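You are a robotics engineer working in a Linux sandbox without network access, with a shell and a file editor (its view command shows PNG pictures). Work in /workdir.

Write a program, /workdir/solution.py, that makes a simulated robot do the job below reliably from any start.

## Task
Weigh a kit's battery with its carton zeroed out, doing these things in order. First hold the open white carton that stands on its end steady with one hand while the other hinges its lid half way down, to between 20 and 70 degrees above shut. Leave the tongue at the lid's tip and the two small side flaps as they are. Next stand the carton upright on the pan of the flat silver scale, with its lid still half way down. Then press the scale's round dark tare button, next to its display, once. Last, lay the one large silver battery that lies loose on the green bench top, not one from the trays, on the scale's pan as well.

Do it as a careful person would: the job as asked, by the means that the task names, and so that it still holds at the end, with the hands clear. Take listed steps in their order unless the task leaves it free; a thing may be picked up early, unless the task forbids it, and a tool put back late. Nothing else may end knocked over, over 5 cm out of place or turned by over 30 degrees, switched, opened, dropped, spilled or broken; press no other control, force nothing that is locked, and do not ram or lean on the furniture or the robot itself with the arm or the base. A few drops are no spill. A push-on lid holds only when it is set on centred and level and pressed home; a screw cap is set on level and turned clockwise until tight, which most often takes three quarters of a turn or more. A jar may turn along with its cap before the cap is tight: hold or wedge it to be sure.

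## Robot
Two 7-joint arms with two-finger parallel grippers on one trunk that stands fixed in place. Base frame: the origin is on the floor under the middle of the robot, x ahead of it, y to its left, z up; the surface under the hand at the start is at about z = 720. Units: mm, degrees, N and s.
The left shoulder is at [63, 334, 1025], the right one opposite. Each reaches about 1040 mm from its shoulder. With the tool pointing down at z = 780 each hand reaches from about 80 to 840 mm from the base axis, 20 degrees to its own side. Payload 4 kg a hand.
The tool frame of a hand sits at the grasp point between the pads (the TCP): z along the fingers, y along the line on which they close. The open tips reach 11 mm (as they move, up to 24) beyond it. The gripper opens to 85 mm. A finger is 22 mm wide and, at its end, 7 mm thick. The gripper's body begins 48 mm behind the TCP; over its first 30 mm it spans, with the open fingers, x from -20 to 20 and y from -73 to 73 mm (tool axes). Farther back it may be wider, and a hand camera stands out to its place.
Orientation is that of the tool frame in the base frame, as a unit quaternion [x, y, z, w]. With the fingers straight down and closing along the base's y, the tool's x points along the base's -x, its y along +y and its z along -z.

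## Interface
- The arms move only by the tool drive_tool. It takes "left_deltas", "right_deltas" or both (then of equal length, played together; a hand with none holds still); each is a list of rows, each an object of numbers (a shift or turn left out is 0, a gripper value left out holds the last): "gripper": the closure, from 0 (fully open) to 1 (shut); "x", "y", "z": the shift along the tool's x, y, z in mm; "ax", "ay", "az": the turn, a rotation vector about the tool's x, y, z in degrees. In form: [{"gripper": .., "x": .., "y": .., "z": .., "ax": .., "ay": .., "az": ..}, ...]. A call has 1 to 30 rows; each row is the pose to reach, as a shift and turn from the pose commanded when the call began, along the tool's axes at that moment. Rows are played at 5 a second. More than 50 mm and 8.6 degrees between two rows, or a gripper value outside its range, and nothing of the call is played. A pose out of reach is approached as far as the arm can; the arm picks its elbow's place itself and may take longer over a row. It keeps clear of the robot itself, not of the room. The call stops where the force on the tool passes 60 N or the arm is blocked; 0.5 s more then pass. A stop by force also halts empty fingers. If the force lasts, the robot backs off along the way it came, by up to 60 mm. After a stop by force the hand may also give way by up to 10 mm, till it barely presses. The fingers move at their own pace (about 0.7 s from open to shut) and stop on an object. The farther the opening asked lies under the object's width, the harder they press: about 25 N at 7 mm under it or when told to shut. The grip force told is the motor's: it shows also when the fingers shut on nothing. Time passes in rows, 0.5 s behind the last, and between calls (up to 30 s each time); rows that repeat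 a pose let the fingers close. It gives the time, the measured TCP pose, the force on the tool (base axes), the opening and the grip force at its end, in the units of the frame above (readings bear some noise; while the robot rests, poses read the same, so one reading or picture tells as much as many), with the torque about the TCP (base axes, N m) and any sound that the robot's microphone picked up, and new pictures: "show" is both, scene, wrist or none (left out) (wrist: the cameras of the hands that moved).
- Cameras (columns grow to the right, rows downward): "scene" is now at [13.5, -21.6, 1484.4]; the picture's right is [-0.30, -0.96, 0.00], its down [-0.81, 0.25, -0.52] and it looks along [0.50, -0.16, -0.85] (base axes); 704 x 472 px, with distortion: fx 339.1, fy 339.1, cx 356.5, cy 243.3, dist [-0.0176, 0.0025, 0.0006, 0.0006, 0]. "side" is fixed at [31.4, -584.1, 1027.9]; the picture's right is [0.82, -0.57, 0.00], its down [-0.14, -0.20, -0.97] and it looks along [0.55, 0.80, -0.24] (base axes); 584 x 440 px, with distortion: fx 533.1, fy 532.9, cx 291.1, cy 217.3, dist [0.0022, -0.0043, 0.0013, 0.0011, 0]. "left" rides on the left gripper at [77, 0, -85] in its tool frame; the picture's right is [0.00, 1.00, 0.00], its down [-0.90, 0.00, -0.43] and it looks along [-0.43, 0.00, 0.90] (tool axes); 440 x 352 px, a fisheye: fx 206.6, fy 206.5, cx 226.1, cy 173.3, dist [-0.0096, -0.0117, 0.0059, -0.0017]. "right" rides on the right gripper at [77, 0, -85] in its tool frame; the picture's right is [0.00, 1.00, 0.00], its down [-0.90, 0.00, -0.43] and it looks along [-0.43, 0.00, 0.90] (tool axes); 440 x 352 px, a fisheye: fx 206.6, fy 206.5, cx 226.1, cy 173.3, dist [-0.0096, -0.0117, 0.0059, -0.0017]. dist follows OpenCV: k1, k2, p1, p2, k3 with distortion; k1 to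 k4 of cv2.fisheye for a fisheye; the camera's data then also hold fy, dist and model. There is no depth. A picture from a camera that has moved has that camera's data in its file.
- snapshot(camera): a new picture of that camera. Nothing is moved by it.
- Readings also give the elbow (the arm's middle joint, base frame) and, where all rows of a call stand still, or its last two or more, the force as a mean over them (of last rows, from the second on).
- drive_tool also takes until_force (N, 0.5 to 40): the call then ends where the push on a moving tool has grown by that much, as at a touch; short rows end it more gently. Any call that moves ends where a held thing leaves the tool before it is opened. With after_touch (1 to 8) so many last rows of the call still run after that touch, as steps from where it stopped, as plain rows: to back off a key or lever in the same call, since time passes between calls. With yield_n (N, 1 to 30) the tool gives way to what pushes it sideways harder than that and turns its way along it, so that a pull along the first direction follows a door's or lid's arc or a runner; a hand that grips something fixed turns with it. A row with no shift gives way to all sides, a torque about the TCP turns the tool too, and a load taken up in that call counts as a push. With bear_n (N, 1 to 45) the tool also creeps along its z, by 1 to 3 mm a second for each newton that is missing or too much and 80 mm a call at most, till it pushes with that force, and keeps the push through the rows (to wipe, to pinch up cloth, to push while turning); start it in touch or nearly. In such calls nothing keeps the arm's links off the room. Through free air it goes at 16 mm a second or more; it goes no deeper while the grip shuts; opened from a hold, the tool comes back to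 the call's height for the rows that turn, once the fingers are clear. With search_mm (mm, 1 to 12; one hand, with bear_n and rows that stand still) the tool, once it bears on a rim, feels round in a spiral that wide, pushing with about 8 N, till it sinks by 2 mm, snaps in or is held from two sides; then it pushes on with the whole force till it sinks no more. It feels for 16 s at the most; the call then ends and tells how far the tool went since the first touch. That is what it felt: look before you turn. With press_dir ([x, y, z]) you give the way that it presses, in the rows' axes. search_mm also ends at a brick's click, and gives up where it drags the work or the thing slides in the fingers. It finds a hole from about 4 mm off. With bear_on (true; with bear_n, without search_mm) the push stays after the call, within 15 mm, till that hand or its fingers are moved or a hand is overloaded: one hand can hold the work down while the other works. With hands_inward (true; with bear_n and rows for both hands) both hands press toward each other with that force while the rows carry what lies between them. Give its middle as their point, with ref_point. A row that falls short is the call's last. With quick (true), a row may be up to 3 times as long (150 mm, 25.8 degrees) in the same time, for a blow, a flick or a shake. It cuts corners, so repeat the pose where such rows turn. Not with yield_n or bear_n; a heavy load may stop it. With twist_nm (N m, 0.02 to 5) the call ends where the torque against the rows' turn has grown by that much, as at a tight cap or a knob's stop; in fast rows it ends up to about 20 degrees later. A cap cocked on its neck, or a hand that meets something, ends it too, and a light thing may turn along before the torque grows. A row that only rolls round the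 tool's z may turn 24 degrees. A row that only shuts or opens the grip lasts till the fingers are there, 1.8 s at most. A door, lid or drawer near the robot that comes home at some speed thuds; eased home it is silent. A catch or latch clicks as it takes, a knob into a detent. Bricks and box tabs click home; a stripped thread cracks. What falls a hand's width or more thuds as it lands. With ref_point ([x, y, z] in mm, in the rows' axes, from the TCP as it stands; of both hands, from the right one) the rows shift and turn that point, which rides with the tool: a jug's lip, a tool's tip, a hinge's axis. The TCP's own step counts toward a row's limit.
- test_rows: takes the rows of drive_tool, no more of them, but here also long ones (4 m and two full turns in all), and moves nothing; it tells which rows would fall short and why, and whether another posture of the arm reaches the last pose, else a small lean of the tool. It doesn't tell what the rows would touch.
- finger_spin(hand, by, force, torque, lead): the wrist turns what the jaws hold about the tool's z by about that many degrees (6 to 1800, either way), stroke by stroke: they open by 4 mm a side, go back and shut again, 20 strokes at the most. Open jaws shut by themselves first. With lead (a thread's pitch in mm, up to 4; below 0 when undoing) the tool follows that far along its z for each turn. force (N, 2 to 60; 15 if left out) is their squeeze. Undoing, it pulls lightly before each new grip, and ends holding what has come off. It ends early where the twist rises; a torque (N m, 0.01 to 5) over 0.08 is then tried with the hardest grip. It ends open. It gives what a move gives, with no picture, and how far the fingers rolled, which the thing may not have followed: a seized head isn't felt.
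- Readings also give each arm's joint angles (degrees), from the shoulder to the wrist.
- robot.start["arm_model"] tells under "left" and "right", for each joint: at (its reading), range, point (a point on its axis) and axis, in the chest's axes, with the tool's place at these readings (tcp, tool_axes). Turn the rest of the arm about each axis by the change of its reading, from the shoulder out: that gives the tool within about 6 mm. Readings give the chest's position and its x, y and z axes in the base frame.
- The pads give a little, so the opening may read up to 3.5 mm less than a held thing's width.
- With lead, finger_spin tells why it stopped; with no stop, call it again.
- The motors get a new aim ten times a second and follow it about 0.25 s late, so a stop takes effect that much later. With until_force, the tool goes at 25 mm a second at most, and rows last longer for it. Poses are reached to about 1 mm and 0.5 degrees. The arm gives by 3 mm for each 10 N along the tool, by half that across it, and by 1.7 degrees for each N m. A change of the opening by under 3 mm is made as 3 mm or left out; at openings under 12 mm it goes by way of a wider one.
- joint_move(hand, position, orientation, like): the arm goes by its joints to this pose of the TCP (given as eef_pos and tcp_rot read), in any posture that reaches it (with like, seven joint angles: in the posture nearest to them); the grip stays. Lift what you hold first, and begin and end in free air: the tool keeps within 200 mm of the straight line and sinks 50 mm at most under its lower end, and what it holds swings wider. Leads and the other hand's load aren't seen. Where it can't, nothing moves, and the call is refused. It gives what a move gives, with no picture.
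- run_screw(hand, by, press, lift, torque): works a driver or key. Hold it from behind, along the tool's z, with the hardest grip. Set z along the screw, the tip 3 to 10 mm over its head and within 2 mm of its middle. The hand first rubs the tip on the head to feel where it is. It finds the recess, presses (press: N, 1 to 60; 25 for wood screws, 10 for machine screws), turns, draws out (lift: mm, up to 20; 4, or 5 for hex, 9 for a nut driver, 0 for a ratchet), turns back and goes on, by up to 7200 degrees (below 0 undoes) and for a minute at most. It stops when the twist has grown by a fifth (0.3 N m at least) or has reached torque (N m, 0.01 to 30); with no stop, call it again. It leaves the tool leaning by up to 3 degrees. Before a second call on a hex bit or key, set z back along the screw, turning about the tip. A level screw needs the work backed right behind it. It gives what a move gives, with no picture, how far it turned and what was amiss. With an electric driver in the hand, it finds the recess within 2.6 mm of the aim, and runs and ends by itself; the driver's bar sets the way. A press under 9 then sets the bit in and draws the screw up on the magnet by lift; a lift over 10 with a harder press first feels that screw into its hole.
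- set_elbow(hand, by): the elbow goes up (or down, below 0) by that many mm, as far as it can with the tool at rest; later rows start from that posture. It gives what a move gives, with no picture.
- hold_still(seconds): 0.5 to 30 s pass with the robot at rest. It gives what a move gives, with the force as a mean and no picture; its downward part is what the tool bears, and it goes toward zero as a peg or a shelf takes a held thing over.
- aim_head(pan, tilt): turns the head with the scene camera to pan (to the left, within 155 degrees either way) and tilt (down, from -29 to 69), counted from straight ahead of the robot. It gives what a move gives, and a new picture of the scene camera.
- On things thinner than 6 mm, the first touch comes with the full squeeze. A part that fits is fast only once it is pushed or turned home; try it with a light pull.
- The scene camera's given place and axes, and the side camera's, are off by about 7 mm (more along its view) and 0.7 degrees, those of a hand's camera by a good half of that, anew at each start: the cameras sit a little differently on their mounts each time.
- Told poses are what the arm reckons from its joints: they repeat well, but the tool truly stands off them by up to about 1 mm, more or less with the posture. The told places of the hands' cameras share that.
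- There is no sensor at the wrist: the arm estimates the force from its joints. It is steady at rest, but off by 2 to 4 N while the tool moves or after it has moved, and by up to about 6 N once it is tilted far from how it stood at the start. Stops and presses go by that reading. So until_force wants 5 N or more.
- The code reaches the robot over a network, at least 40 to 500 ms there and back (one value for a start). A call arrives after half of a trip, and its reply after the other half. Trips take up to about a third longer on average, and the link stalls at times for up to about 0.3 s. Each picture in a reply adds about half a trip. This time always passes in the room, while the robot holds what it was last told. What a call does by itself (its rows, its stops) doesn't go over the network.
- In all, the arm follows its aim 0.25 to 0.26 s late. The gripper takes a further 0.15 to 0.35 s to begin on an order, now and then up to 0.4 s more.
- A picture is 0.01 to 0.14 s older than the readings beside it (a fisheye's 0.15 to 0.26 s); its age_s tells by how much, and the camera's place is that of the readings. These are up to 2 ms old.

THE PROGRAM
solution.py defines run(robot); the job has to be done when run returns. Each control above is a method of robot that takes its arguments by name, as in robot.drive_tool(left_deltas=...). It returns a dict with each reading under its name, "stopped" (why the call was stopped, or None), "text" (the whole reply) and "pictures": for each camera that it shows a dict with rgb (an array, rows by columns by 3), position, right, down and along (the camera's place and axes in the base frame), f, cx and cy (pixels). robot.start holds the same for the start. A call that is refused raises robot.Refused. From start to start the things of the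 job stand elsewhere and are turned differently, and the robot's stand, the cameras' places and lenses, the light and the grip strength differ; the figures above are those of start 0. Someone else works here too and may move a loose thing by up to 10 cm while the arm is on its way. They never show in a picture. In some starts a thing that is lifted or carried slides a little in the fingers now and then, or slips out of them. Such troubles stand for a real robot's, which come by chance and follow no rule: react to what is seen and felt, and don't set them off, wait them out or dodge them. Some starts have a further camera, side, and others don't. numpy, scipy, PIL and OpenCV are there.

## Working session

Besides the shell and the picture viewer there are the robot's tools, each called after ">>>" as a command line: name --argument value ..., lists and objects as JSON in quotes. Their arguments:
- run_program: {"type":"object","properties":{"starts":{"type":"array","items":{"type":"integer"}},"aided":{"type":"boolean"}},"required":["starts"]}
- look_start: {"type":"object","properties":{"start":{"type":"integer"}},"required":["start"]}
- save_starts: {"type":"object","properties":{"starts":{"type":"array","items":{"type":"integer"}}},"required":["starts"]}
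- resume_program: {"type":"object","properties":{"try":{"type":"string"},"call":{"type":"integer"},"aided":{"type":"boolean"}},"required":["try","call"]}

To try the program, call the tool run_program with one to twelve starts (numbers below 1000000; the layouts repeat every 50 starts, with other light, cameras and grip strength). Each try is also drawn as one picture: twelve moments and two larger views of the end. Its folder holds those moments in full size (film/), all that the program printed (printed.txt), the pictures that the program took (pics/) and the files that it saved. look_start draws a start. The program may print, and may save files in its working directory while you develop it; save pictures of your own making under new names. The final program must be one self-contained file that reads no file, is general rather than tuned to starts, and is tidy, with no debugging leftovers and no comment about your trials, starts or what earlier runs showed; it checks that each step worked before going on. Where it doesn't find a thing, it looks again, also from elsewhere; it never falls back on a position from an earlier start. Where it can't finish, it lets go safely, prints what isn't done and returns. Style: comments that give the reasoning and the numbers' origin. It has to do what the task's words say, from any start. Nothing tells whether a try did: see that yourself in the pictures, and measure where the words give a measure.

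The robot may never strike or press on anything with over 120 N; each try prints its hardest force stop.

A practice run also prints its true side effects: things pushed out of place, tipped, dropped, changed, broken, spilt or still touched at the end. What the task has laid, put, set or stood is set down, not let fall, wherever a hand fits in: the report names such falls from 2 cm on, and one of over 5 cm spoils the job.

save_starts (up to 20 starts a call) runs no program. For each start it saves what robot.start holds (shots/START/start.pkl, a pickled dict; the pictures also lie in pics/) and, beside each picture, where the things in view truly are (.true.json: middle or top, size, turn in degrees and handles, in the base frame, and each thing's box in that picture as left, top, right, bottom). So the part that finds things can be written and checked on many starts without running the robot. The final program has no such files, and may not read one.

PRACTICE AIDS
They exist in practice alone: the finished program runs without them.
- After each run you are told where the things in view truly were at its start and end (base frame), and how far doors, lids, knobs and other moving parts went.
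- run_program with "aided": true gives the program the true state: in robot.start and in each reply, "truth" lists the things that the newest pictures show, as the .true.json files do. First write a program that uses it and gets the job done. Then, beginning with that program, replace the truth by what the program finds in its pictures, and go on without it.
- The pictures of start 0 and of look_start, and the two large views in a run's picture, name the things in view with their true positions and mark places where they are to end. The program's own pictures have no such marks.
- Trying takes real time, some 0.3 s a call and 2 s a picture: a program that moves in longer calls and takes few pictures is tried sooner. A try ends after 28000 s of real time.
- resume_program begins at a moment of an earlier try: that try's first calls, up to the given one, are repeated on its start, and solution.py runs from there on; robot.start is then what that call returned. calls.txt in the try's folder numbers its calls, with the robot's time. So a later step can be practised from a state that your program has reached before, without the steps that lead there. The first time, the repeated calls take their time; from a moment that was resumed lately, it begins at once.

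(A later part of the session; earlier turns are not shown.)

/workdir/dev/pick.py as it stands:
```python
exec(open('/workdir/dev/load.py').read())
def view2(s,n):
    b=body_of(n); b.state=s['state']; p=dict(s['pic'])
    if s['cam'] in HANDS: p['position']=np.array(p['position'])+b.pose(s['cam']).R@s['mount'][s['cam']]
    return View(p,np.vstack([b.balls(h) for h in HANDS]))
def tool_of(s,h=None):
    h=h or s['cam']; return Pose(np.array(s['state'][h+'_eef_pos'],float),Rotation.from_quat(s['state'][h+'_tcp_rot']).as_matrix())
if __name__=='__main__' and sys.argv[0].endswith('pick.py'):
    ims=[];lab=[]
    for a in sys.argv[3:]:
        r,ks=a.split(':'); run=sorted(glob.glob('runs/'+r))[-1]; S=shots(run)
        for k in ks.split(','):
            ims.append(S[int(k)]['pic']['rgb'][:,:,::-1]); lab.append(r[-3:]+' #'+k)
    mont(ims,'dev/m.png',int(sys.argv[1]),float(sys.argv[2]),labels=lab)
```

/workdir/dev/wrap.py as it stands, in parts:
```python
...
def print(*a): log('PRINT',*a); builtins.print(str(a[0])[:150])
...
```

>>> run_program --starts '[1,3,4,5,6,7,10,12]' --aided true

```text
start 1: the program ran to its end; ended at 220 s after 158 calls; force stops 0; side effects: none; picture: runs/010_start1/film.png
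truly, at the start (base frame, mm): bar-marked carton middle [401.0, 59.0, 769.0], turned 65.0 degrees; bar-marked carton lid middle [387.0, 66.0, 827.0], turned to 118.0 degrees (shut 0.0, open 150.0); packing scale pan top [618.0, 80.0, 738.0], turned -90.0 degrees; packing scale tare button middle [514.0, 25.0, 739.0], slid to -0.0 (shut 0.0, open 2.0); large battery middle [341.0, -131.0, 724.0], turned 171.0 degrees; rubber stamp middle [530.0, -80.0, 759.0], turned 95.0 degrees; bar-marked carton tongue middle [380.0, 69.0, 841.0], turned to 106.0 degrees (shut 18.0, open 108.0); ink pad middle [580.0, -200.0, 728.0], turned 90.0 degrees; bar-marked carton plain-side flap middle [413.0, 89.0, 824.0], turned to 100.0 degrees (shut 0.0, open 120.0); kit tub lid middle [560.0, -385.0, 826.0], turned 90.0 degrees; bar-marked carton seam-side flap middle [386.0, 31.0, 824.0], turned to 100.0 degrees (shut 0.0, open 120.0); clear kit tub middle [560.0, -385.0, 770.0], turned 90.0 degrees; parts scoop middle [720.0, -65.0, 741.0], turned -175.0 degrees; lot card middle [750.0, -200.0, 720.0], turned 99.0 degrees; packing scale middle [600.0, 80.0, 729.0], turned -90.0 degrees; sealed kit carton middle [530.0, 300.0, 731.0], turned 170.0 degrees
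truly, at the end (base frame, mm): bar-marked carton middle [653.0, 102.0, 787.0], turned 110.0 degrees; bar-marked carton lid middle [649.0, 101.0, 843.0], turned to 48.8 degrees (shut 0.0, open 150.0); packing scale pan top [618.0, 80.0, 738.0], turned -90.0 degrees; packing scale tare button middle [514.0, 25.0, 739.0], slid to -0.0 (shut 0.0, open 2.0); large battery middle [608.0, 29.0, 742.0], turned -1.0 degrees; kit tub lid middle [560.0, -385.0, 826.0], turned 90.0 degrees; sealed kit carton middle [530.0, 300.0, 731.0], turned 170.0 degrees; sealed kit carton middle [520.0, 430.0, 731.0], turned -175.0 degrees; rubber stamp middle [530.0, -80.0, 759.0], turned 95.0 degrees; clear kit tub middle [560.0, -385.0, 770.0], turned 90.0 degrees; ink pad middle [580.0, -200.0, 728.0], turned 90.0 degrees; bar-marked carton plain-side flap middle [640.0, 132.0, 842.0], turned to 99.3 degrees (shut 0.0, open 120.0); tester power switch middle [355.0, 597.0, 768.0], slid to -0.0 (shut 0.0, open 12.0); bar-marked carton tongue middle [659.0, 104.0, 855.0], turned to 106.1 degrees (shut 18.0, open 108.0); test key middle [354.0, 652.0, 765.0], slid to -0.0 (shut 0.0, open 4.0); black parts bag middle [718.0, 381.0, 742.0]
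truly, parts that move: bar-marked carton lid turns from 0 (shut) to 150 (open) degrees: 118 at the start, 47.5 to 118 on the way, 48.8 at the end; packing scale tare button slides from 0 (shut) to 2 (open) mm: -0 at the start, -0 to -0 on the way, -0 at the end; bar-marked carton tongue turns from 18 (shut) to 108 (open) degrees: 106 at the start, 106 to 106.1 on the way, 106.1 at the end; bar-marked carton plain-side flap turns from 0 (shut) to 120 (open) degrees: 100 at the start, 99.3 to 100 on the way, 99.3 at the end; bar-marked carton seam-side flap turns from 0 (shut) to 120 (open) degrees: 100 at the start, 99.4 to 100 on the way, 99.4 at the end; tester power switch slides from 0 (shut) to 12 (open) mm: -0 at the start, -0 to -0 on the way, -0 at the end; test key slides from 0 (shut) to 4 (open) mm: -0 at the start, -0 to -0 on the way, -0 at the end
Done: the carton stands on the pan with its lid at about 48 degrees, the scale is tared and the battery lies on the pan.

start 3: the program ran to its end; ended at 425 s after 249 calls; force stops 1, the hardest at 72 N; side effects: kit tub lid was pushed out of place; picture: runs/010_start3/film.png
truly, at the start (base frame, mm): bar-marked carton middle [438.0, 10.0, 769.0], turned -159.0 degrees; bar-marked carton lid middle [444.0, -4.0, 827.0], turned to 118.0 degrees (shut 0.0, open 150.0); packing scale pan top [618.0, 130.0, 738.0], turned -90.0 degrees; packing scale tare button middle [514.0, 75.0, 739.0], slid to -0.0 (shut 0.0, open 2.0); large battery middle [429.0, -215.0, 724.0], turned -75.0 degrees; bar-marked carton tongue middle [446.0, -11.0, 841.0], turned to 106.0 degrees (shut 18.0, open 108.0); bar-marked carton seam-side flap middle [469.0, 20.0, 824.0], turned to 100.0 degrees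 (shut 0.0, open 120.0); bar-marked carton plain-side flap middle [409.0, -3.0, 824.0], turned to 100.0 degrees (shut 0.0, open 120.0); kit tub lid middle [560.0, -335.0, 826.0], turned 90.0 degrees; rubber stamp middle [530.0, -30.0, 759.0], turned 95.0 degrees; ink pad middle [580.0, -150.0, 728.0], turned 90.0 degrees; clear kit tub middle [560.0, -335.0, 770.0], turned 90.0 degrees; packing scale middle [600.0, 130.0, 729.0], turned -90.0 degrees; sealed kit carton middle [530.0, 350.0, 731.0], turned 170.0 degrees; parts scoop middle [720.0, -15.0, 741.0], turned -175.0 degrees; lot card middle [750.0, -150.0, 720.0], turned 99.0 degrees
truly, at the end (base frame, mm): bar-marked carton middle [646.0, 159.0, 787.0], turned -128.0 degrees; bar-marked carton lid middle [649.0, 157.0, 843.0], turned to 49.0 degrees (shut 0.0, open 150.0); packing scale pan top [618.0, 130.0, 738.0], turned -90.0 degrees; packing scale tare button middle [514.0, 75.0, 739.0], slid to -0.0 (shut 0.0, open 2.0); large battery middle [599.0, 83.0, 742.0], turned 0.0 degrees; bar-marked carton tongue middle [641.0, 163.0, 855.0], turned to 106.2 degrees (shut 18.0, open 108.0); bar-marked carton seam-side flap middle [667.0, 183.0, 842.0], turned to 99.2 degrees (shut 0.0, open 120.0); kit tub lid middle [514.0, -375.0, 829.0], turned 40.0 degrees; sealed kit carton middle [530.0, 350.0, 731.0], turned 170.0 degrees; ink pad middle [580.0, -150.0, 728.0], turned 90.0 degrees; rubber stamp middle [530.0, -30.0, 759.0], turned 95.0 degrees; clear kit tub middle [572.0, -345.0, 770.0], turned 93.0 degrees; packing scale middle [600.0, 130.0, 729.0], turned -90.0 degrees; sealed kit carton middle [520.0, 480.0, 731.0], turned -175.0 degrees; black parts bag middle [718.0, 431.0, 742.0]; lot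 card middle [750.0, -150.0, 720.0], turned 99.0 degrees
truly, parts that move: bar-marked carton lid turns from 0 (shut) to 150 (open) degrees: 118 at the start, 47.2 to 118 on the way, 49 at the end; packing scale tare button slides from 0 (shut) to 2 (open) mm: -0 at the start, -0 to -0 on the way, -0 at the end; bar-marked carton tongue turns from 18 (shut) to 108 (open) degrees: 106 at the start, 106 to 106.2 on the way, 106.2 at the end; bar-marked carton seam-side flap turns from 0 (shut) to 120 (open) degrees: 100 at the start, 99.2 to 100 on the way, 99.2 at the end; bar-marked carton plain-side flap turns from 0 (shut) to 120 (open) degrees: 100 at the start, 99.2 to 100 on the way, 99.2 at the end; tester power switch slides from 0 (shut) to 12 (open) mm: -0 at the start, -0 to -0 on the way, -0 at the end; test key slides from 0 (shut) to 4 (open) mm: -0 at the start, -0 to -0 on the way, -0 at the end; add key slides from 0 (shut) to 4 (open) mm: -0 at the start, -0 to -0 on the way, -0 at the end
Trouble: the battery is not where it was.
Trouble: the right hand was stopped: stopped in row 3 (right hand): the force on the tool passed its limit at 72 N (the readings are from after the st
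Trouble: the battery has slid in the fingers.
Done: the carton stands on the pan with its lid at about 48 degrees, the scale is tared and the battery lies on the pan.

start 4: the program ran to its end; ended at 233 s after 164 calls; force stops 0; side effects: none; picture: runs/010_start4/film.png
truly, at the start (base frame, mm): bar-marked carton middle [470.0, 4.0, 769.0], turned 33.0 degrees; bar-marked carton lid middle [461.0, 17.0, 827.0], turned to 118.0 degrees (shut 0.0, open 150.0); packing scale pan top [668.0, 80.0, 738.0], turned -90.0 degrees; packing scale tare button middle [564.0, 25.0, 739.0], slid to -0.0 (shut 0.0, open 2.0); large battery middle [492.0, -115.0, 724.0], turned -104.0 degrees; bar-marked carton seam-side flap middle [442.0, -12.0, 824.0], turned to 100.0 degrees (shut 0.0, open 120.0); bar-marked carton tongue middle [457.0, 23.0, 841.0], turned to 106.0 degrees (shut 18.0, open 108.0); bar-marked carton plain-side flap middle [496.0, 23.0, 824.0], turned to 100.0 degrees (shut 0.0, open 120.0); sealed kit carton middle [580.0, 300.0, 731.0], turned 170.0 degrees; sealed kit carton middle [570.0, 430.0, 731.0], turned -175.0 degrees; rubber stamp middle [580.0, -80.0, 759.0], turned 95.0 degrees; packing scale middle [650.0, 80.0, 729.0], turned -90.0 degrees; kit tub lid middle [610.0, -385.0, 826.0], turned 90.0 degrees; black parts bag middle [768.0, 381.0, 742.0]; ink pad middle [630.0, -200.0, 728.0], turned 90.0 degrees; tester power switch middle [405.0, 597.0, 768.0], slid to -0.0 (shut 0.0, open 12.0)
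truly, at the end (base frame, mm): bar-marked carton middle [692.0, 114.0, 787.0], turned 32.0 degrees; bar-marked carton lid middle [690.0, 117.0, 843.0], turned to 46.5 degrees (shut 0.0, open 150.0); packing scale pan top [668.0, 80.0, 738.0], turned -90.0 degrees; packing scale tare button middle [564.0, 25.0, 739.0], slid to -0.0 (shut 0.0, open 2.0); large battery middle [619.0, 60.0, 742.0], turned 91.0 degrees; kit tub lid middle [610.0, -385.0, 826.0], turned 90.0 degrees; sealed kit carton middle [580.0, 300.0, 731.0], turned 170.0 degrees; sealed kit carton middle [570.0, 430.0, 731.0], turned -175.0 degrees; rubber stamp middle [580.0, -80.0, 759.0], turned 95.0 degrees; clear kit tub middle [610.0, -385.0, 770.0], turned 90.0 degrees; tester power switch middle [405.0, 597.0, 768.0], slid to -0.0 (shut 0.0, open 12.0); ink pad middle [630.0, -200.0, 728.0], turned 90.0 degrees; bar-marked carton seam-side flap middle [664.0, 99.0, 842.0], turned to 99.3 degrees (shut 0.0, open 120.0); bar-marked carton tongue middle [696.0, 108.0, 855.0], turned to 106.1 degrees (shut 18.0, open 108.0); test key middle [404.0, 652.0, 765.0], slid to -0.0 (shut 0.0, open 4.0); bar-marked carton plain-side flap middle [719.0, 133.0, 842.0], turned to 99.3 degrees (shut 0.0, open 120.0)
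truly, parts that move: bar-marked carton lid turns from 0 (shut) to 150 (open) degrees: 118 at the start, 44.8 to 118 on the way, 46.5 at the end; packing scale tare button slides from 0 (shut) to 2 (open) mm: -0 at the start, -0 to -0 on the way, -0 at the end; bar-marked carton seam-side flap turns from 0 (shut) to 120 (open) degrees: 100 at the start, 99.3 to 100 on the way, 99.3 at the end; bar-marked carton tongue turns from 18 (shut) to 108 (open) degrees: 106 at the start, 106 to 106.1 on the way, 106.1 at the end; bar-marked carton plain-side flap turns from 0 (shut) to 120 (open) degrees: 100 at the start, 99.3 to 100 on the way, 99.3 at the end; tester power switch slides from 0 (shut) to 12 (open) mm: -0 at the start, -0 to -0 on the way, -0 at the end; test key slides from 0 (shut) to 4 (open) mm: -0 at the start, -0 to -0 on the way, -0 at the end
Done: the carton stands on the pan with its lid at about 45 degrees, the scale is tared and the battery lies on the pan.

start 5: the program ran to its end; ended at 244 s after 181 calls; force stops 0; side effects: none; picture: runs/010_start5/film.png
truly, at the start (base frame, mm): bar-marked carton middle [418.0, 7.0, 769.0], turned 154.0 degrees; bar-marked carton lid middle [411.0, -7.0, 827.0], turned to 118.0 degrees (shut 0.0, open 150.0); packing scale pan top [668.0, 130.0, 738.0], turned -90.0 degrees; packing scale tare button middle [564.0, 75.0, 739.0], slid to -0.0 (shut 0.0, open 2.0); large battery middle [335.0, -121.0, 724.0], turned 130.0 degrees; kit tub lid middle [610.0, -335.0, 826.0], turned 90.0 degrees; bar-marked carton tongue middle [408.0, -14.0, 841.0], turned to 106.0 degrees (shut 18.0, open 108.0); bar-marked carton seam-side flap middle [446.0, -9.0, 824.0], turned to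 100.0 degrees (shut 0.0, open 120.0); bar-marked carton plain-side flap middle [388.0, 19.0, 824.0], turned to 100.0 degrees (shut 0.0, open 120.0); clear kit tub middle [610.0, -335.0, 770.0], turned 90.0 degrees; rubber stamp middle [580.0, -30.0, 759.0], turned 95.0 degrees; ink pad middle [630.0, -150.0, 728.0], turned 90.0 degrees; packing scale middle [650.0, 130.0, 729.0], turned -90.0 degrees; sealed kit carton middle [580.0, 350.0, 731.0], turned 170.0 degrees; sealed kit carton middle [570.0, 480.0, 731.0], turned -175.0 degrees; lot card middle [800.0, -150.0, 720.0], turned 99.0 degrees
truly, at the end (base frame, mm): bar-marked carton middle [694.0, 162.0, 787.0], turned -147.0 degrees; bar-marked carton lid middle [696.0, 160.0, 842.0], turned to 35.8 degrees (shut 0.0, open 150.0); packing scale pan top [668.0, 130.0, 738.0], turned -90.0 degrees; packing scale tare button middle [564.0, 75.0, 739.0], slid to -0.0 (shut 0.0, open 2.0); large battery middle [622.0, 112.0, 742.0], turned 90.0 degrees; kit tub lid middle [610.0, -335.0, 826.0], turned 90.0 degrees; sealed kit carton middle [580.0, 350.0, 731.0], turned 170.0 degrees; clear kit tub middle [610.0, -335.0, 770.0], turned 90.0 degrees; sealed kit carton middle [570.0, 480.0, 731.0], turned -175.0 degrees; bar-marked carton tongue middle [689.0, 170.0, 851.0], turned to 106.2 degrees (shut 18.0, open 108.0); rubber stamp middle [580.0, -30.0, 759.0], turned 95.0 degrees; ink pad middle [630.0, -150.0, 728.0], turned 90.0 degrees; bar-marked carton seam-side flap middle [722.0, 178.0, 842.0], turned to 99.1 degrees (shut 0.0, open 120.0); tester power switch middle [405.0, 647.0, 768.0], slid to -0.0 (shut 0.0, open 12.0); packing scale middle [650.0, 130.0, 729.0], turned -90.0 degrees; test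 key middle [404.0, 702.0, 765.0], slid to -0.0 (shut 0.0, open 4.0)
truly, parts that move: bar-marked carton lid turns from 0 (shut) to 150 (open) degrees: 118 at the start, 33 to 118 on the way, 35.8 at the end; packing scale tare button slides from 0 (shut) to 2 (open) mm: -0 at the start, -0 to -0 on the way, -0 at the end; bar-marked carton tongue turns from 18 (shut) to 108 (open) degrees: 106 at the start, 106 to 106.2 on the way, 106.2 at the end; bar-marked carton seam-side flap turns from 0 (shut) to 120 (open) degrees: 100 at the start, 99.1 to 100 on the way, 99.1 at the end; bar-marked carton plain-side flap turns from 0 (shut) to 120 (open) degrees: 100 at the start, 99.1 to 100 on the way, 99.1 at the end; tester power switch slides from 0 (shut) to 12 (open) mm: -0 at the start, -0 to -0 on the way, -0 at the end; test key slides from 0 (shut) to 4 (open) mm: -0 at the start, -0 to -0 on the way, -0 at the end
Done: the carton stands on the pan with its lid at about 30 degrees, the scale is tared and the battery lies on the pan.

start 6: the program ran to its end; ended at 289 s after 171 calls; force stops 0; side effects: none; picture: runs/010_start6/film.png
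truly, at the start (base frame, mm): bar-marked carton middle [399.0, -27.0, 769.0], turned -14.0 degrees; bar-marked carton lid middle [403.0, -12.0, 827.0], turned to 118.0 degrees (shut 0.0, open 150.0); packing scale pan top [618.0, 130.0, 738.0], turned -90.0 degrees; packing scale tare button middle [514.0, 75.0, 739.0], slid to -0.0 (shut 0.0, open 2.0); large battery middle [436.0, -130.0, 724.0], turned 11.0 degrees; kit tub lid middle [560.0, -335.0, 826.0], turned 90.0 degrees; bar-marked carton plain-side flap middle [431.0, -33.0, 824.0], turned to 100.0 degrees (shut 0.0, open 120.0); bar-marked carton tongue middle [404.0, -5.0, 841.0], turned to 106.0 degrees (shut 18.0, open 108.0); packing scale middle [600.0, 130.0, 729.0], turned -90.0 degrees; clear kit tub middle [560.0, -335.0, 770.0], turned 90.0 degrees; bar-marked carton seam-side flap middle [368.0, -17.0, 824.0], turned to 100.0 degrees (shut 0.0, open 120.0); ink pad middle [580.0, -150.0, 728.0], turned 90.0 degrees; sealed kit carton middle [530.0, 350.0, 731.0], turned 170.0 degrees; rubber stamp middle [530.0, -30.0, 759.0], turned 95.0 degrees; lot card middle [750.0, -150.0, 720.0], turned 99.0 degrees; tape dispenser middle [740.0, -340.0, 756.0], turned 114.0 degrees
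truly, at the end (base frame, mm): bar-marked carton middle [644.0, 177.0, 787.0], turned 1.0 degrees; bar-marked carton lid middle [644.0, 182.0, 844.0], turned to 49.3 degrees (shut 0.0, open 150.0); packing scale pan top [618.0, 130.0, 738.0], turned -90.0 degrees; packing scale tare button middle [514.0, 75.0, 739.0], slid to -0.0 (shut 0.0, open 2.0); large battery middle [577.0, 122.0, 742.0], turned 90.0 degrees; kit tub lid middle [560.0, -335.0, 826.0], turned 90.0 degrees; sealed kit carton middle [530.0, 350.0, 731.0], turned 170.0 degrees; clear kit tub middle [560.0, -335.0, 770.0], turned 90.0 degrees; bar-marked carton tongue middle [644.0, 171.0, 855.0], turned to 106.2 degrees (shut 18.0, open 108.0); sealed kit carton middle [520.0, 480.0, 731.0], turned -175.0 degrees; ink pad middle [580.0, -150.0, 728.0], turned 90.0 degrees; rubber stamp middle [530.0, -30.0, 759.0], turned 95.0 degrees; bar-marked carton plain-side flap middle [676.0, 180.0, 842.0], turned to 99.0 degrees (shut 0.0, open 120.0); packing scale middle [600.0, 130.0, 729.0], turned -90.0 degrees; tester power switch middle [355.0, 647.0, 768.0], slid to -0.0 (shut 0.0, open 12.0); black parts bag middle [718.0, 431.0, 742.0]
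truly, parts that move: bar-marked carton lid turns from 0 (shut) to 150 (open) degrees: 118 at the start, 47 to 118 on the way, 49.3 at the end; packing scale tare button slides from 0 (shut) to 2 (open) mm: -0 at the start, -0 to -0 on the way, -0 at the end; bar-marked carton plain-side flap turns from 0 (shut) to 120 (open) degrees: 100 at the start, 99 to 100 on the way, 99 at the end; bar-marked carton tongue turns from 18 (shut) to 108 (open) degrees: 106 at the start, 106 to 106.2 on the way, 106.2 at the end; bar-marked carton seam-side flap turns from 0 (shut) to 120 (open) degrees: 100 at the start, 99 to 100 on the way, 99 at the end; tester power switch slides from 0 (shut) to 12 (open) mm: -0 at the start, -0 to -0 on the way, -0 at the end; test key slides from 0 (shut) to 4 (open) mm: -0 at the start, -0 to -0 on the way, -0 at the end
Done: the carton stands on the pan with its lid at about 48 degrees, the scale is tared and the battery lies on the pan.

start 7: the program ran to its end; ended at 322 s after 210 calls; force stops 0; side effects: none; picture: runs/010_start7/film.png
truly, at the start (base frame, mm): bar-marked carton middle [440.0, 165.0, 769.0], turned 25.0 degrees; bar-marked carton lid middle [433.0, 179.0, 827.0], turned to 118.0 degrees (shut 0.0, open 150.0); packing scale pan top [618.0, 180.0, 738.0], turned -90.0 degrees; packing scale tare button middle [514.0, 125.0, 739.0], slid to -0.0 (shut 0.0, open 2.0); large battery middle [275.0, -22.0, 724.0], turned 14.0 degrees; bar-marked carton seam-side flap middle [410.0, 153.0, 824.0], turned to 100.0 degrees (shut 0.0, open 120.0); bar-marked carton tongue middle [430.0, 186.0, 841.0], turned to 106.0 degrees (shut 18.0, open 108.0); bar-marked carton plain-side flap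 middle [468.0, 181.0, 824.0], turned to 100.0 degrees (shut 0.0, open 120.0); rubber stamp middle [530.0, 20.0, 759.0], turned 95.0 degrees; sealed kit carton middle [530.0, 400.0, 731.0], turned 170.0 degrees; ink pad middle [580.0, -100.0, 728.0], turned 90.0 degrees; kit tub lid middle [560.0, -285.0, 826.0], turned 90.0 degrees; packing scale middle [600.0, 180.0, 729.0], turned -90.0 degrees; sealed kit carton middle [520.0, 530.0, 731.0], turned -175.0 degrees; clear kit tub middle [560.0, -285.0, 770.0], turned 90.0 degrees
truly, at the end (base frame, mm): bar-marked carton middle [643.0, 216.0, 787.0], turned 26.0 degrees; bar-marked carton lid middle [642.0, 220.0, 843.0], turned to 46.5 degrees (shut 0.0, open 150.0); packing scale pan top [618.0, 180.0, 738.0], turned -90.0 degrees; packing scale tare button middle [514.0, 125.0, 739.0], slid to -0.0 (shut 0.0, open 2.0); large battery middle [577.0, 168.0, 742.0], turned 90.0 degrees; bar-marked carton seam-side flap middle [614.0, 204.0, 842.0], turned to 99.4 degrees (shut 0.0, open 120.0); bar-marked carton tongue middle [646.0, 210.0, 855.0], turned to 106.1 degrees (shut 18.0, open 108.0); bar-marked carton plain-side flap middle [671.0, 232.0, 842.0], turned to 99.4 degrees (shut 0.0, open 120.0); kit tub lid middle [560.0, -285.0, 826.0], turned 90.0 degrees; clear kit tub middle [560.0, -285.0, 770.0], turned 90.0 degrees; ink pad middle [580.0, -100.0, 728.0], turned 90.0 degrees; packing scale middle [600.0, 180.0, 729.0], turned -90.0 degrees; sealed kit carton middle [530.0, 400.0, 731.0], turned 170.0 degrees; rubber stamp middle [530.0, 20.0, 759.0], turned 95.0 degrees; tape dispenser middle [740.0, -290.0, 756.0], turned 114.0 degrees; lot card middle [750.0, -100.0, 720.0], turned 99.0 degrees
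truly, parts that move: bar-marked carton lid turns from 0 (shut) to 150 (open) degrees: 118 at the start, 45.1 to 118 on the way, 46.5 at the end; packing scale tare button slides from 0 (shut) to 2 (open) mm: -0 at the start, -0 to -0 on the way, -0 at the end; bar-marked carton seam-side flap turns from 0 (shut) to 120 (open) degrees: 100 at the start, 99.4 to 100 on the way, 99.4 at the end; bar-marked carton tongue turns from 18 (shut) to 108 (open) degrees: 106 at the start, 106 to 106.1 on the way, 106.1 at the end; bar-marked carton plain-side flap turns from 0 (shut) to 120 (open) degrees: 100 at the start, 99.4 to 100 on the way, 99.4 at the end; tester power switch slides from 0 (shut) to 12 (open) mm: -0 at the start, -0 to -0 on the way, -0 at the end; test key slides from 0 (shut) to 4 (open) mm: -0 at the start, -0 to -0 on the way, -0 at the end
Trouble: the battery is not where it was.
Trouble: the battery slipped out of the fingers.
Done: the carton stands on the pan with its lid at about 45 degrees, the scale is tared and the battery lies on the pan.

start 10: the program ran to its end; ended at 434 s after 226 calls; force stops 0; side effects: none; picture: runs/010_start10/film.png
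truly, at the start (base frame, mm): bar-marked carton middle [481.0, 58.0, 769.0], turned 29.0 degrees; bar-marked carton lid middle [474.0, 72.0, 827.0], turned to 118.0 degrees (shut 0.0, open 150.0); packing scale pan top [668.0, 130.0, 738.0], turned -90.0 degrees; packing scale tare button middle [564.0, 75.0, 739.0], slid to -0.0 (shut 0.0, open 2.0); large battery middle [414.0, -242.0, 724.0], turned -72.0 degrees; bar-marked carton tongue middle [470.0, 78.0, 841.0], turned to 106.0 degrees (shut 18.0, open 108.0); bar-marked carton plain-side flap middle [508.0, 75.0, 824.0], turned to 100.0 degrees (shut 0.0, open 120.0); rubber stamp middle [580.0, -30.0, 759.0], turned 95.0 degrees; kit tub lid middle [610.0, -335.0, 826.0], turned 90.0 degrees; ink pad middle [630.0, -150.0, 728.0], turned 90.0 degrees; clear kit tub middle [610.0, -335.0, 770.0], turned 90.0 degrees; sealed kit carton middle [580.0, 350.0, 731.0], turned 170.0 degrees; parts scoop middle [770.0, -15.0, 741.0], turned -175.0 degrees; packing scale middle [650.0, 130.0, 729.0], turned -90.0 degrees; lot card middle [800.0, -150.0, 720.0], turned 99.0 degrees; sealed kit carton middle [570.0, 480.0, 731.0], turned -175.0 degrees
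truly, at the end (base frame, mm): bar-marked carton middle [690.0, 159.0, 787.0], turned 142.0 degrees; bar-marked carton lid middle [687.0, 156.0, 844.0], turned to 49.4 degrees (shut 0.0, open 150.0); packing scale pan top [668.0, 130.0, 738.0], turned -90.0 degrees; packing scale tare button middle [564.0, 75.0, 739.0], slid to -0.0 (shut 0.0, open 2.0); large battery middle [615.0, 110.0, 742.0], turned 90.0 degrees; bar-marked carton tongue middle [694.0, 164.0, 855.0], turned to 106.2 degrees (shut 18.0, open 108.0); kit tub lid middle [610.0, -335.0, 826.0], turned 90.0 degrees; sealed kit carton middle [580.0, 350.0, 731.0], turned 170.0 degrees; rubber stamp middle [580.0, -30.0, 759.0], turned 95.0 degrees; clear kit tub middle [610.0, -335.0, 770.0], turned 90.0 degrees; ink pad middle [630.0, -150.0, 728.0], turned 90.0 degrees; packing scale middle [650.0, 130.0, 729.0], turned -90.0 degrees; sealed kit carton middle [570.0, 480.0, 731.0], turned -175.0 degrees; black parts bag middle [768.0, 431.0, 742.0]; lot card middle [800.0, -150.0, 720.0], turned 99.0 degrees; parts scoop middle [770.0, -15.0, 741.0], turned -175.0 degrees
truly, parts that move: bar-marked carton lid turns from 0 (shut) to 150 (open) degrees: 118 at the start, 46.1 to 118 on the way, 49.4 at the end; packing scale tare button slides from 0 (shut) to 2 (open) mm: -0 at the start, -0 to -0 on the way, -0 at the end; bar-marked carton tongue turns from 18 (shut) to 108 (open) degrees: 106 at the start, 106 to 106.2 on the way, 106.2 at the end; bar-marked carton plain-side flap turns from 0 (shut) to 120 (open) degrees: 100 at the start, 98.7 to 100 on the way, 98.7 at the end; tester power switch slides from 0 (shut) to 12 (open) mm: -0 at the start, -0 to -0 on the way, -0 at the end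; test key slides from 0 (shut) to 4 (open) mm: -0 at the start, -0 to -0 on the way, -0 at the end; bar-marked carton seam-side flap turns from 0 (shut) to 120 (open) degrees: 100 at the start, 98.7 to 100 on the way, 98.7 at the end; add key slides from 0 (shut) to 4 (open) mm: -0 at the start, -0 to -0 on the way, -0 at the end
Trouble: the battery has slid in the fingers.
Trouble: the battery is not where it was.
Done: the carton stands on the pan with its lid at about 47 degrees, the scale is tared and the battery lies on the pan.

start 12: the program ran to its end; ended at 202 s after 169 calls; force stops 0; side effects: none; picture: runs/010_start12/film.png
truly, at the start (base frame, mm): bar-marked carton middle [402.0, 68.0, 769.0], turned 12.0 degrees; bar-marked carton lid middle [399.0, 83.0, 827.0], turned to 118.0 degrees (shut 0.0, open 150.0); packing scale pan top [618.0, 130.0, 738.0], turned -90.0 degrees; packing scale tare button middle [514.0, 75.0, 739.0], slid to -0.0 (shut 0.0, open 2.0); large battery middle [413.0, -144.0, 724.0], turned 170.0 degrees; bar-marked carton tongue middle [397.0, 90.0, 841.0], turned to 106.0 degrees (shut 18.0, open 108.0); bar-marked carton plain-side flap middle [433.0, 76.0, 824.0], turned to 100.0 degrees (shut 0.0, open 120.0); kit tub lid middle [560.0, -335.0, 826.0], turned 90.0 degrees; bar-marked carton seam-side flap middle [370.0, 63.0, 824.0], turned to 100.0 degrees (shut 0.0, open 120.0); sealed kit carton middle [530.0, 350.0, 731.0], turned 170.0 degrees; packing scale middle [600.0, 130.0, 729.0], turned -90.0 degrees; ink pad middle [580.0, -150.0, 728.0], turned 90.0 degrees; clear kit tub middle [560.0, -335.0, 770.0], turned 90.0 degrees; rubber stamp middle [530.0, -30.0, 759.0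], turned 95.0 degrees; sealed kit carton middle [520.0, 480.0, 731.0], turned -175.0 degrees; lot card middle [750.0, -150.0, 720.0], turned 99.0 degrees
truly, at the end (base frame, mm): bar-marked carton middle [642.0, 168.0, 787.0], turned 12.0 degrees; bar-marked carton lid middle [641.0, 171.0, 842.0], turned to 37.6 degrees (shut 0.0, open 150.0); packing scale pan top [618.0, 130.0, 738.0], turned -90.0 degrees; packing scale tare button middle [514.0, 75.0, 739.0], slid to -0.0 (shut 0.0, open 2.0); large battery middle [577.0, 123.0, 742.0], turned 90.0 degrees; kit tub lid middle [560.0, -335.0, 826.0], turned 90.0 degrees; sealed kit carton middle [530.0, 350.0, 731.0], turned 170.0 degrees; clear kit tub middle [560.0, -335.0, 770.0], turned 90.0 degrees; bar-marked carton seam-side flap middle [610.0, 163.0, 842.0], turned to 99.3 degrees (shut 0.0, open 120.0); sealed kit carton middle [520.0, 480.0, 731.0], turned -175.0 degrees; bar-marked carton tongue middle [644.0, 158.0, 852.0], turned to 106.1 degrees (shut 18.0, open 108.0); ink pad middle [580.0, -150.0, 728.0], turned 90.0 degrees; rubber stamp middle [530.0, -30.0, 759.0], turned 95.0 degrees; bar-marked carton plain-side flap middle [673.0, 176.0, 842.0], turned to 99.3 degrees (shut 0.0, open 120.0); packing scale middle [600.0, 130.0, 729.0], turned -90.0 degrees; tester power switch middle [355.0, 647.0, 768.0], slid to -0.0 (shut 0.0, open 12.0)
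truly, parts that move: bar-marked carton lid turns from 0 (shut) to 150 (open) degrees: 118 at the start, 35.6 to 118 on the way, 37.6 at the end; packing scale tare button slides from 0 (shut) to 2 (open) mm: -0 at the start, -0 to -0 on the way, -0 at the end; bar-marked carton tongue turns from 18 (shut) to 108 (open) degrees: 106 at the start, 106 to 106.1 on the way, 106.1 at the end; bar-marked carton plain-side flap turns from 0 (shut) to 120 (open) degrees: 100 at the start, 99.3 to 100 on the way, 99.3 at the end; bar-marked carton seam-side flap turns from 0 (shut) to 120 (open) degrees: 100 at the start, 99.3 to 100 on the way, 99.3 at the end; tester power switch slides from 0 (shut) to 12 (open) mm: -0 at the start, -0 to -0 on the way, -0 at the end; test key slides from 0 (shut) to 4 (open) mm: -0 at the start, -0 to -0 on the way, -0 at the end; ring-marked carton seam-side flap turns from 0 (shut) to 120 (open) degrees: 92 at the start, 92 to 92 on the way, 92 at the end
Done: the carton stands on the pan with its lid at about 33 degrees, the scale is tared and the battery lies on the pan.
```

```bash
cd /workdir; awk '/find_cell/{f=1} f' runs/010_start3/log.txt | cut -c1-230; for s in 7 10; do echo == $s; awk '/find_cell/{f=1} f' runs/010_start$s/log.txt | grep -v 'find_scale\|find_carton' | cut -c1-170; done; grep -h 'room\|display' runs/010_start*/log.txt | awk '{printf "%s %s; ",$2,$3}'
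```

```text
  176 find_cell #40 (427 -197 720 y-76 t0) B(425 -200 720 y-75 t0)
  176 plan_cell [(150, 'right', 180.0, 15), (154, 'right', 0.0, 13), (156, 'left', 0.0, 14), (159, 'left', 180.0, 23), '(427 -197 753 y-76 t0)', '(420 -80 753 y-53 t0)', '(421 188 753 y0 t0)', '(585 84 753 y0 t0)']
  197 still #42 battery (424 -199 720 y-74 t0) 0.79 was (427 -197 720 y-76 t0) B(425 -200 720 y-75 t0)
  197 room 35
  200 still #43 battery (425 -200 720 y-75 t0) 0.84 was (424 -199 720 y-74 t0) B(425 -200 720 y-75 t0)
  202 still #44 battery (437 -237 720 y-74 t0) 0.23 was (425 -200 720 y-75 t0) B(446 -262 720 y-75 t0)
  202 PRINT Trouble: the battery is not where it was.
  202 > let_go
  218 < let_go
  225 find_scale #47 (601 133 720 y0 t0) S(600 130 720 y0 t0)
  225 find_carton #47 (644 161 738 y-128 t0) C(646 159 738 y-128 t0)
  225 find_cell #47 (447 -260 720 y-75 t0) B(446 -262 720 y-75 t0)
  225 plan_cell [(198, 'right', 0.0, 15), (200, 'right', 180.0, 21), (202, 'left', 180.0, 23), (203, 'left', 0.0, 19), '(447 -260 753 y-75 t0)', '(420 -240 753 y-63 t0)', '(421 187 753 y90 t0)', '(570 98 753 y90 t0)']
  248 still #49 battery (447 -257 720 y-75 t0) 0.72 was (447 -260 720 y-75 t0) B(446 -262 720 y-75 t0)
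  248 room 1
  251 still #50 battery (446 -258 720 y-75 t0) 0.61 was (447 -257 720 y-75 t0) B(446 -262 720 y-75 t0)
  254 still #51 battery (447 -258 720 y-75 t0) 0.64 was (446 -258 720 y-75 t0) B(446 -262 720 y-75 t0)
  255    stop stopped in row 3 (right hand): the force on the tool passed its limit at 72 None ('right', np.float64(772.1), np.float64(1.0))
  255 PRINT Trouble: the right hand was stopped: stopped in row 3 (right hand): the force on the tool passed its limit at 72 N (the readings are from after the stop); the commanded pose is now the measured one.
  255 > let_go
  264 < let_go
  284 find_scale #54 (600 132 720 y0 t0) S(600 130 720 y0 t0)
  284 find_carton #54 (646 161 738 y-128 t0) C(646 159 738 y-128 t0)
  284 find_cell #54 (448 -260 720 y-75 t0) B(446 -262 720 y-75 t0)
  284 plan_cell [(152, 'right', 180.0, 18), (158, 'left', 180.0, 23), (163, 'right', 0.0, 17), (167, 'left', 0.0, 21), '(448 -260 753 y-75 t0)', '(420 -220 753 y-67 t0)', '(420 186 753 y0 t0)', '(583 83 753 y0 t0)']
  304 still #56 battery (445 -260 720 y-74 t0) 0.76 was (448 -260 720 y-75 t0) B(446 -262 720 y-75 t0)
  304 room 18
  307 still #57 battery (445 -262 720 y-75 t0) 0.82 was (445 -260 720 y-74 t0) B(446 -262 720 y-75 t0)
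  309 still #58 battery (445 -262 720 y-75 t0) 0.86 was (445 -262 720 y-75 t0) B(446 -262 720 y-75 t0)
  313 still #59 battery (444 -262 720 y-75 t0) 0.86 was (445 -262 720 y-75 t0) B(446 -262 720 y-75 t0)
  315 load #60 (445 -262 720 y-75 t0) 0.81 off [ 0.6  1.  -1.7] -0.2 B(445 -262 720 y-75 t0)
  317 held #61 (448 -260 752 y-75 t0) 0.84  B(449 -260 752 y-75 t0)
  319 held #62 (420 -219 753 y-66 t0) 0.83  B(420 -219 753 y-67 t0)
  325 slid #63 (417 186 756 y0 t7) 0.57 exp (420 186 752 y0 t0) B(420 186 752 y0 t0)
  325 PRINT Trouble: the battery has slid in the fingers.
  325 > let_go
  325 > set_down (417 186 720 y0 t0)
  333    stop stopped in row 26 (right hand): the force on the tool changed by as much as None ('right', np.float64(744.5), np.float64(2.0))
  334 < set_down
  351 < let_go
  363 find_scale #66 (600 132 720 y1 t0) S(600 130 720 y0 t0)
  363 find_carton #66 (646 160 738 y-129 t0) C(646 159 738 y-128 t0)
  363 find_cell #66 (420 186 720 y0 t0) B(421 186 720 y0 t0)
  363 plan_cell [(124, 'left', 180.0, 8), (130, 'right', 180.0, 14), (146, 'left', 0.0, 12), (147, 'right', 0.0, 13), '(420 186 753 y0 t0)', '(420 180 753 y0 t0)', '(420 185 753 y1 t0)', '(584 83 753 y1 t0)']
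  382 still #68 battery (419 184 720 y0 t0) 0.72 was (420 186 720 y0 t0) B(421 186 720 y0 t0)
  382 room 79
  385 still #69 battery (422 186 720 y2 t0) 0.77 was (419 184 720 y0 t0) B(421 186 720 y0 t0)
  388 still #70 battery (422 186 720 y1 t0) 0.78 was (422 186 720 y2 t0) B(421 186 720 y0 t0)
  391 still #71 battery (422 186 720 y1 t0) 0.81 was (422 186 720 y1 t0) B(421 186 720 y0 t0)
  393 load #72 (422 186 720 y1 t0) 0.81 off [-0.2 -0.1  0.1] 0.2 B(421 186 720 y0 t0)
  395 held #73 (420 187 753 y-0 t0) 0.80  B(419 186 752 y0 t0)
  396 held #74 (420 180 753 y1 t0) 0.81  B(419 180 753 y0 t0)
  398 held #75 (420 186 754 y0 t0) 0.77  B(419 185 754 y0 t0)
  402 held #76 (584 83 752 y1 t0) 0.60  B(583 83 752 y0 t0)
  402 > set_down (584 83 738 y1 t0)
  407    stop stopped in row 12 (left hand): the force on the tool changed by as much as  None ('left', np.float64(763.6), np.float64(1.0))
  408 < set_down
  410 still #77 battery (584 83 738 y1 t0) 0.51 was (584 83 738 y1 t0) B(583 83 738 y0 t0)
  424 find_scale #80 (600 132 720 y1 t0) S(600 130 720 y0 t0)
  424 find_carton #80 (646 161 738 y-128 t0) C(646 159 738 y-128 t0)
  424 PRINT Done: the carton stands on the pan with its lid at about 48 degrees, the scale is tared and the battery lies on the pan.
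  424 END C(646 159 738 y-128 t0) B(583 83 738 y0 t0) S(600 130 720 y0 t0) lid 49
== 7
  166 find_cell #36 (261 -26 720 y13 t0) B(259 -26 720 y14 t0)
  166 plan_cell [(82, 'left', 0.0, 20), (101, 'right', 0.0, 39), (150, 'left', 180.0, 25), (174, 'right', 180.0, 48), '(261 -26 753 y13 t0)', '(280 0 753 y22 t0)', '(423 
  181 still #38 battery (260 -22 720 y14 t0) 0.72 was (261 -26 720 y13 t0) B(259 -26 720 y14 t0)
  181 room 34
  184 still #39 battery (261 -24 720 y14 t0) 0.78 was (260 -22 720 y14 t0) B(259 -26 720 y14 t0)
  186 still #40 battery (134 -152 720 y-17 t0) 0.22 was (261 -24 720 y14 t0) B(251 38 720 y15 t0)
  186 PRINT Trouble: the battery is not where it was.
  186 > let_go
  195 < let_go
  203 find_cell #43 (251 38 720 y14 t0) B(251 38 720 y15 t0)
  203 plan_cell [(105, 'left', 0.0, 32), (111, 'right', 0.0, 38), (174, 'left', 180.0, 36), (181, 'right', 180.0, 43), '(251 38 753 y14 t0)', '(260 40 753 y17 t0)', '(422
  218 still #45 battery (250 41 720 y17 t0) 0.71 was (251 38 720 y14 t0) B(251 38 720 y15 t0)
  218 room 29
  221 still #46 battery (251 40 720 y16 t0) 0.78 was (250 41 720 y17 t0) B(251 38 720 y15 t0)
  223 still #47 battery (250 39 720 y16 t0) 0.83 was (251 40 720 y16 t0) B(251 38 720 y15 t0)
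  227 still #48 battery (251 39 720 y16 t0) 0.84 was (250 39 720 y16 t0) B(251 38 720 y15 t0)
  230 load #49 (251 40 720 y16 t0) 0.83 off [ 0.3 -0.7 -0.8] -0.7 B(250 39 720 y16 t0)
  231 held #50 (251 38 753 y14 t0) 0.79  B(250 37 753 y14 t0)
  233 held #51 (260 41 752 y16 t0) 0.79  B(260 41 752 y16 t0)
  236    stop stopped in row 6 (left hand): the held thing left the tool; the commanded p None ('left', np.float64(777.5), np.float64(0.0))
  236 PRINT Trouble: the battery slipped out of the fingers.
  236 > let_go
  243 < let_go
  255 find_cell #54 (296 81 720 y34 t0) B(295 82 720 y33 t0)
  255 plan_cell [(100, 'left', 0.0, 33), (102, 'right', 0.0, 35), (115, 'right', 180.0, 33), (120, 'left', 180.0, 37), '(296 81 753 y34 t0)', '(360 160 753 y63 t0)', '(42
  276 still #56 battery (295 84 720 y33 t0) 0.72 was (296 81 720 y34 t0) B(295 82 720 y33 t0)
  276 room 65
  278 still #57 battery (296 84 720 y34 t0) 0.80 was (295 84 720 y33 t0) B(295 82 720 y33 t0)
  281 still #58 battery (295 83 720 y34 t0) 0.83 was (296 84 720 y34 t0) B(295 82 720 y33 t0)
  284 still #59 battery (295 83 720 y34 t0) 0.85 was (295 83 720 y34 t0) B(295 82 720 y33 t0)
  287 load #60 (295 83 720 y34 t0) 0.81 off [-0.  -0.3  0.1] -0.2 B(295 82 720 y34 t0)
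  289 held #61 (296 81 753 y34 t0) 0.81  B(296 80 754 y34 t0)
  292 held #62 (360 160 753 y63 t0) 0.80  B(360 159 753 y62 t0)
  294 held #63 (421 235 753 y90 t0) 0.71  B(422 235 754 y90 t0)
  298 held #64 (577 152 753 y90 t0) 0.66  B(578 152 750 y90 t1)
  298 > set_down (576 152 738 y90 t0)
  303    stop stopped in row 11 (left hand): the force on the tool changed by as much as  None ('left', np.float64(764.6), np.float64(1.0))
  304 < set_down
  306 still #65 battery (577 152 738 y89 t0) 0.71 was (576 152 738 y90 t0) B(577 152 738 y90 t0)
  322 PRINT Done: the carton stands on the pan with its lid at about 45 degrees, the scale is tared and the battery lies on the pan.
  322 END C(643 216 738 y26 t0) B(577 152 738 y90 t0) S(600 180 720 y0 t0) lid 46
== 10
  236 find_cell #47 (407 -225 720 y-71 t0) B(409 -227 720 y-72 t0)
  236 plan_cell [(104, 'left', 180.0, 21), (110, 'right', 180.0, 27), (116, 'left', 0.0, 14), (138, 'right', 0.0, 36), '(407 -225 753 y-71 t0)', '(460 140 753 y72 t0)', '
  266 still #49 battery (407 -225 720 y-72 t0) 0.74 was (407 -225 720 y-71 t0) B(409 -227 720 y-72 t0)
  266 room 82
  270 still #50 battery (409 -228 720 y-72 t0) 0.83 was (407 -225 720 y-72 t0) B(409 -227 720 y-72 t0)
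  273 still #51 battery (409 -229 720 y-72 t0) 0.84 was (409 -228 720 y-72 t0) B(409 -227 720 y-72 t0)
  278 still #52 battery (409 -229 720 y-72 t0) 0.87 was (409 -229 720 y-72 t0) B(409 -227 720 y-72 t0)
  281 load #53 (409 -229 720 y-72 t0) 0.82 off [ 1.6 -0.1 -1.2] -0.7 B(409 -226 720 y-72 t0)
  283 held #54 (406 -226 753 y-72 t0) 0.82  B(406 -222 752 y-71 t0)
  293 slid #55 (460 143 747 y72 t5) 0.57 exp (460 141 752 y72 t0) B(458 138 752 y73 t0)
  293 PRINT Trouble: the battery has slid in the fingers.
  293 > let_go
  293 > set_down (460 143 720 y72 t0)
  302    stop stopped in row 23 (left hand): the force on the tool changed by as much as  None ('left', np.float64(747.0), np.float64(1.0))
  304 < set_down
  318 < let_go
  328 find_cell #58 (454 137 720 y73 t0) B(459 138 720 y73 t0)
  328 plan_cell [(86, 'left', 180.0, 7), (93, 'right', 180.0, 14), (105, 'left', 0.0, 5), (136, 'right', 0.0, 35), '(454 137 753 y73 t0)', '(460 160 753 y82 t0)', '(465 1
  352 still #60 battery (458 133 720 y73 t0) 0.68 was (454 137 720 y73 t0) B(459 138 720 y73 t0)
  352 room 112
  356 still #61 battery (458 137 720 y74 t0) 0.72 was (458 133 720 y73 t0) B(459 138 720 y73 t0)
  360 still #62 battery (458 139 720 y72 t0) 0.75 was (458 137 720 y74 t0) B(459 138 720 y73 t0)
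  365 still #63 battery (458 139 720 y73 t0) 0.76 was (458 139 720 y72 t0) B(459 138 720 y73 t0)
  368 load #64 (458 139 720 y72 t0) 0.75 off [ 0.1 -1.1  0. ] 0.6 B(458 138 720 y72 t0)
  370 held #65 (453 136 752 y73 t0) 0.76  B(453 135 752 y73 t0)
  373 held #66 (460 160 753 y81 t0) 0.79  B(460 159 753 y81 t0)
  376 held #67 (465 184 753 y90 t0) 0.77  B(465 183 749 y90 t0)
  381 slid #68 (615 96 748 y90 t1) 0.59 exp (615 96 753 y90 t0) B(615 95 749 y90 t0)
  381 > set_down (614 95 738 y90 t0)
  387    stop stopped in row 11 (left hand): the force on the tool changed by as much as  None ('left', np.float64(767.2), np.float64(1.0))
  389 < set_down
  392 still #69 battery (613 92 738 y90 t0) 0.24 was (614 95 738 y90 t0) B(615 94 738 y90 t0)
  392 PRINT Trouble: the battery is not where it was.
  392 > let_go
  408 < let_go
  432 find_cell #72 (611 93 738 y91 t0) B(615 94 738 y90 t0)
  432 PRINT Done: the carton stands on the pan with its lid at about 47 degrees, the scale is tared and the battery lies on the pan.
  432 END C(690 159 738 y142 t0) B(615 94 738 y90 t0) S(650 130 720 y0 t0) lid 49
display_picture ; display_picture 0.102; room 41; display_picture ; display_picture 0.062; room 82; room 112; display_picture ; display_picture 0.079; room 49; display_picture ; display_picture 0.101; room 35; room 1; room 18; room 79; display_picture ; display_picture 0.089; room -4; display_picture ; display_picture 0.072; room 61; display_picture ; display_picture 0.088; room 56; display_picture ; display_picture 0.087; room 34; room 29; room 65; 
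```

```bash
cd /workdir; python dev/pick.py 4 1 010_start3:45,46,48,51 010_start3:47 010_start10:69,55 010_start3:63; python - <<'EOF'
import json,glob
for f in glob.glob('/workdir/shots/3/pics/*scene*.true.json'):
    d=json.load(open(f))
    for t in (d if isinstance(d,list) else d.get('things',d)):
        print({k:v for k,v in t.items() if k in('name','centre','size','yaw','foot_top_z')})
EOF
```

```text
{'name': 'bar-marked carton', 'centre': [438.0, 10.0, 769.0], 'size': [62.0, 22.0, 98.0], 'yaw': -159.0, 'foot_top_z': [720.0, 818.0]}
{'name': 'bar-marked carton lid', 'centre': [444.0, -4.0, 827.0]}
{'name': 'packing scale pan', 'size': [146.0, 140.0], 'yaw': -90.0}
{'name': 'packing scale tare button', 'centre': [514.0, 75.0, 739.0]}
{'name': 'large battery', 'centre': [429.0, -215.0, 724.0], 'size': [94.0, 29.0, 9.0], 'yaw': -75.0, 'foot_top_z': [720.0, 729.0]}
{'name': 'bar-marked carton tongue', 'centre': [446.0, -11.0, 841.0]}
{'name': 'bar-marked carton seam-side flap', 'centre': [469.0, 20.0, 824.0]}
{'name': 'bar-marked carton plain-side flap', 'centre': [409.0, -3.0, 824.0]}
{'name': 'kit tub lid', 'centre': [560.0, -335.0, 826.0], 'size': [176.0, 162.0, 18.0], 'yaw': 90.0, 'foot_top_z': [817.0, 835.0]}
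{'name': 'rubber stamp', 'centre': [530.0, -30.0, 759.0], 'size': [62.0, 32.0, 78.0], 'yaw': 95.0, 'foot_top_z': [720.0, 798.0]}
{'name': 'ink pad', 'centre': [580.0, -150.0, 728.0], 'size': [110.0, 144.0, 16.0], 'yaw': 90.0, 'foot_top_z': [720.0, 736.0]}
{'name': 'clear kit tub', 'centre': [560.0, -335.0, 770.0], 'size': [176.0, 162.0, 100.0], 'yaw': 90.0, 'foot_top_z': [720.0, 820.0]}
{'name': 'packing scale', 'centre': [600.0, 130.0, 729.0], 'size': [170.0, 220.0, 18.0], 'yaw': -90.0, 'foot_top_z': [720.0, 738.0]}
{'name': 'sealed kit carton', 'centre': [530.0, 350.0, 731.0], 'size': [62.0, 98.0, 22.0], 'yaw': 170.0, 'foot_top_z': [720.0, 742.0]}
{'name': 'parts scoop', 'centre': [720.0, -15.0, 741.0], 'size': [219.0, 75.0, 41.0], 'yaw': -175.0, 'foot_top_z': [720.0, 761.0]}
{'name': 'lot card', 'centre': [750.0, -150.0, 720.0], 'size': [127.0, 76.0, 0.0], 'yaw': 99.0, 'foot_top_z': [720.0, 720.0]}
```

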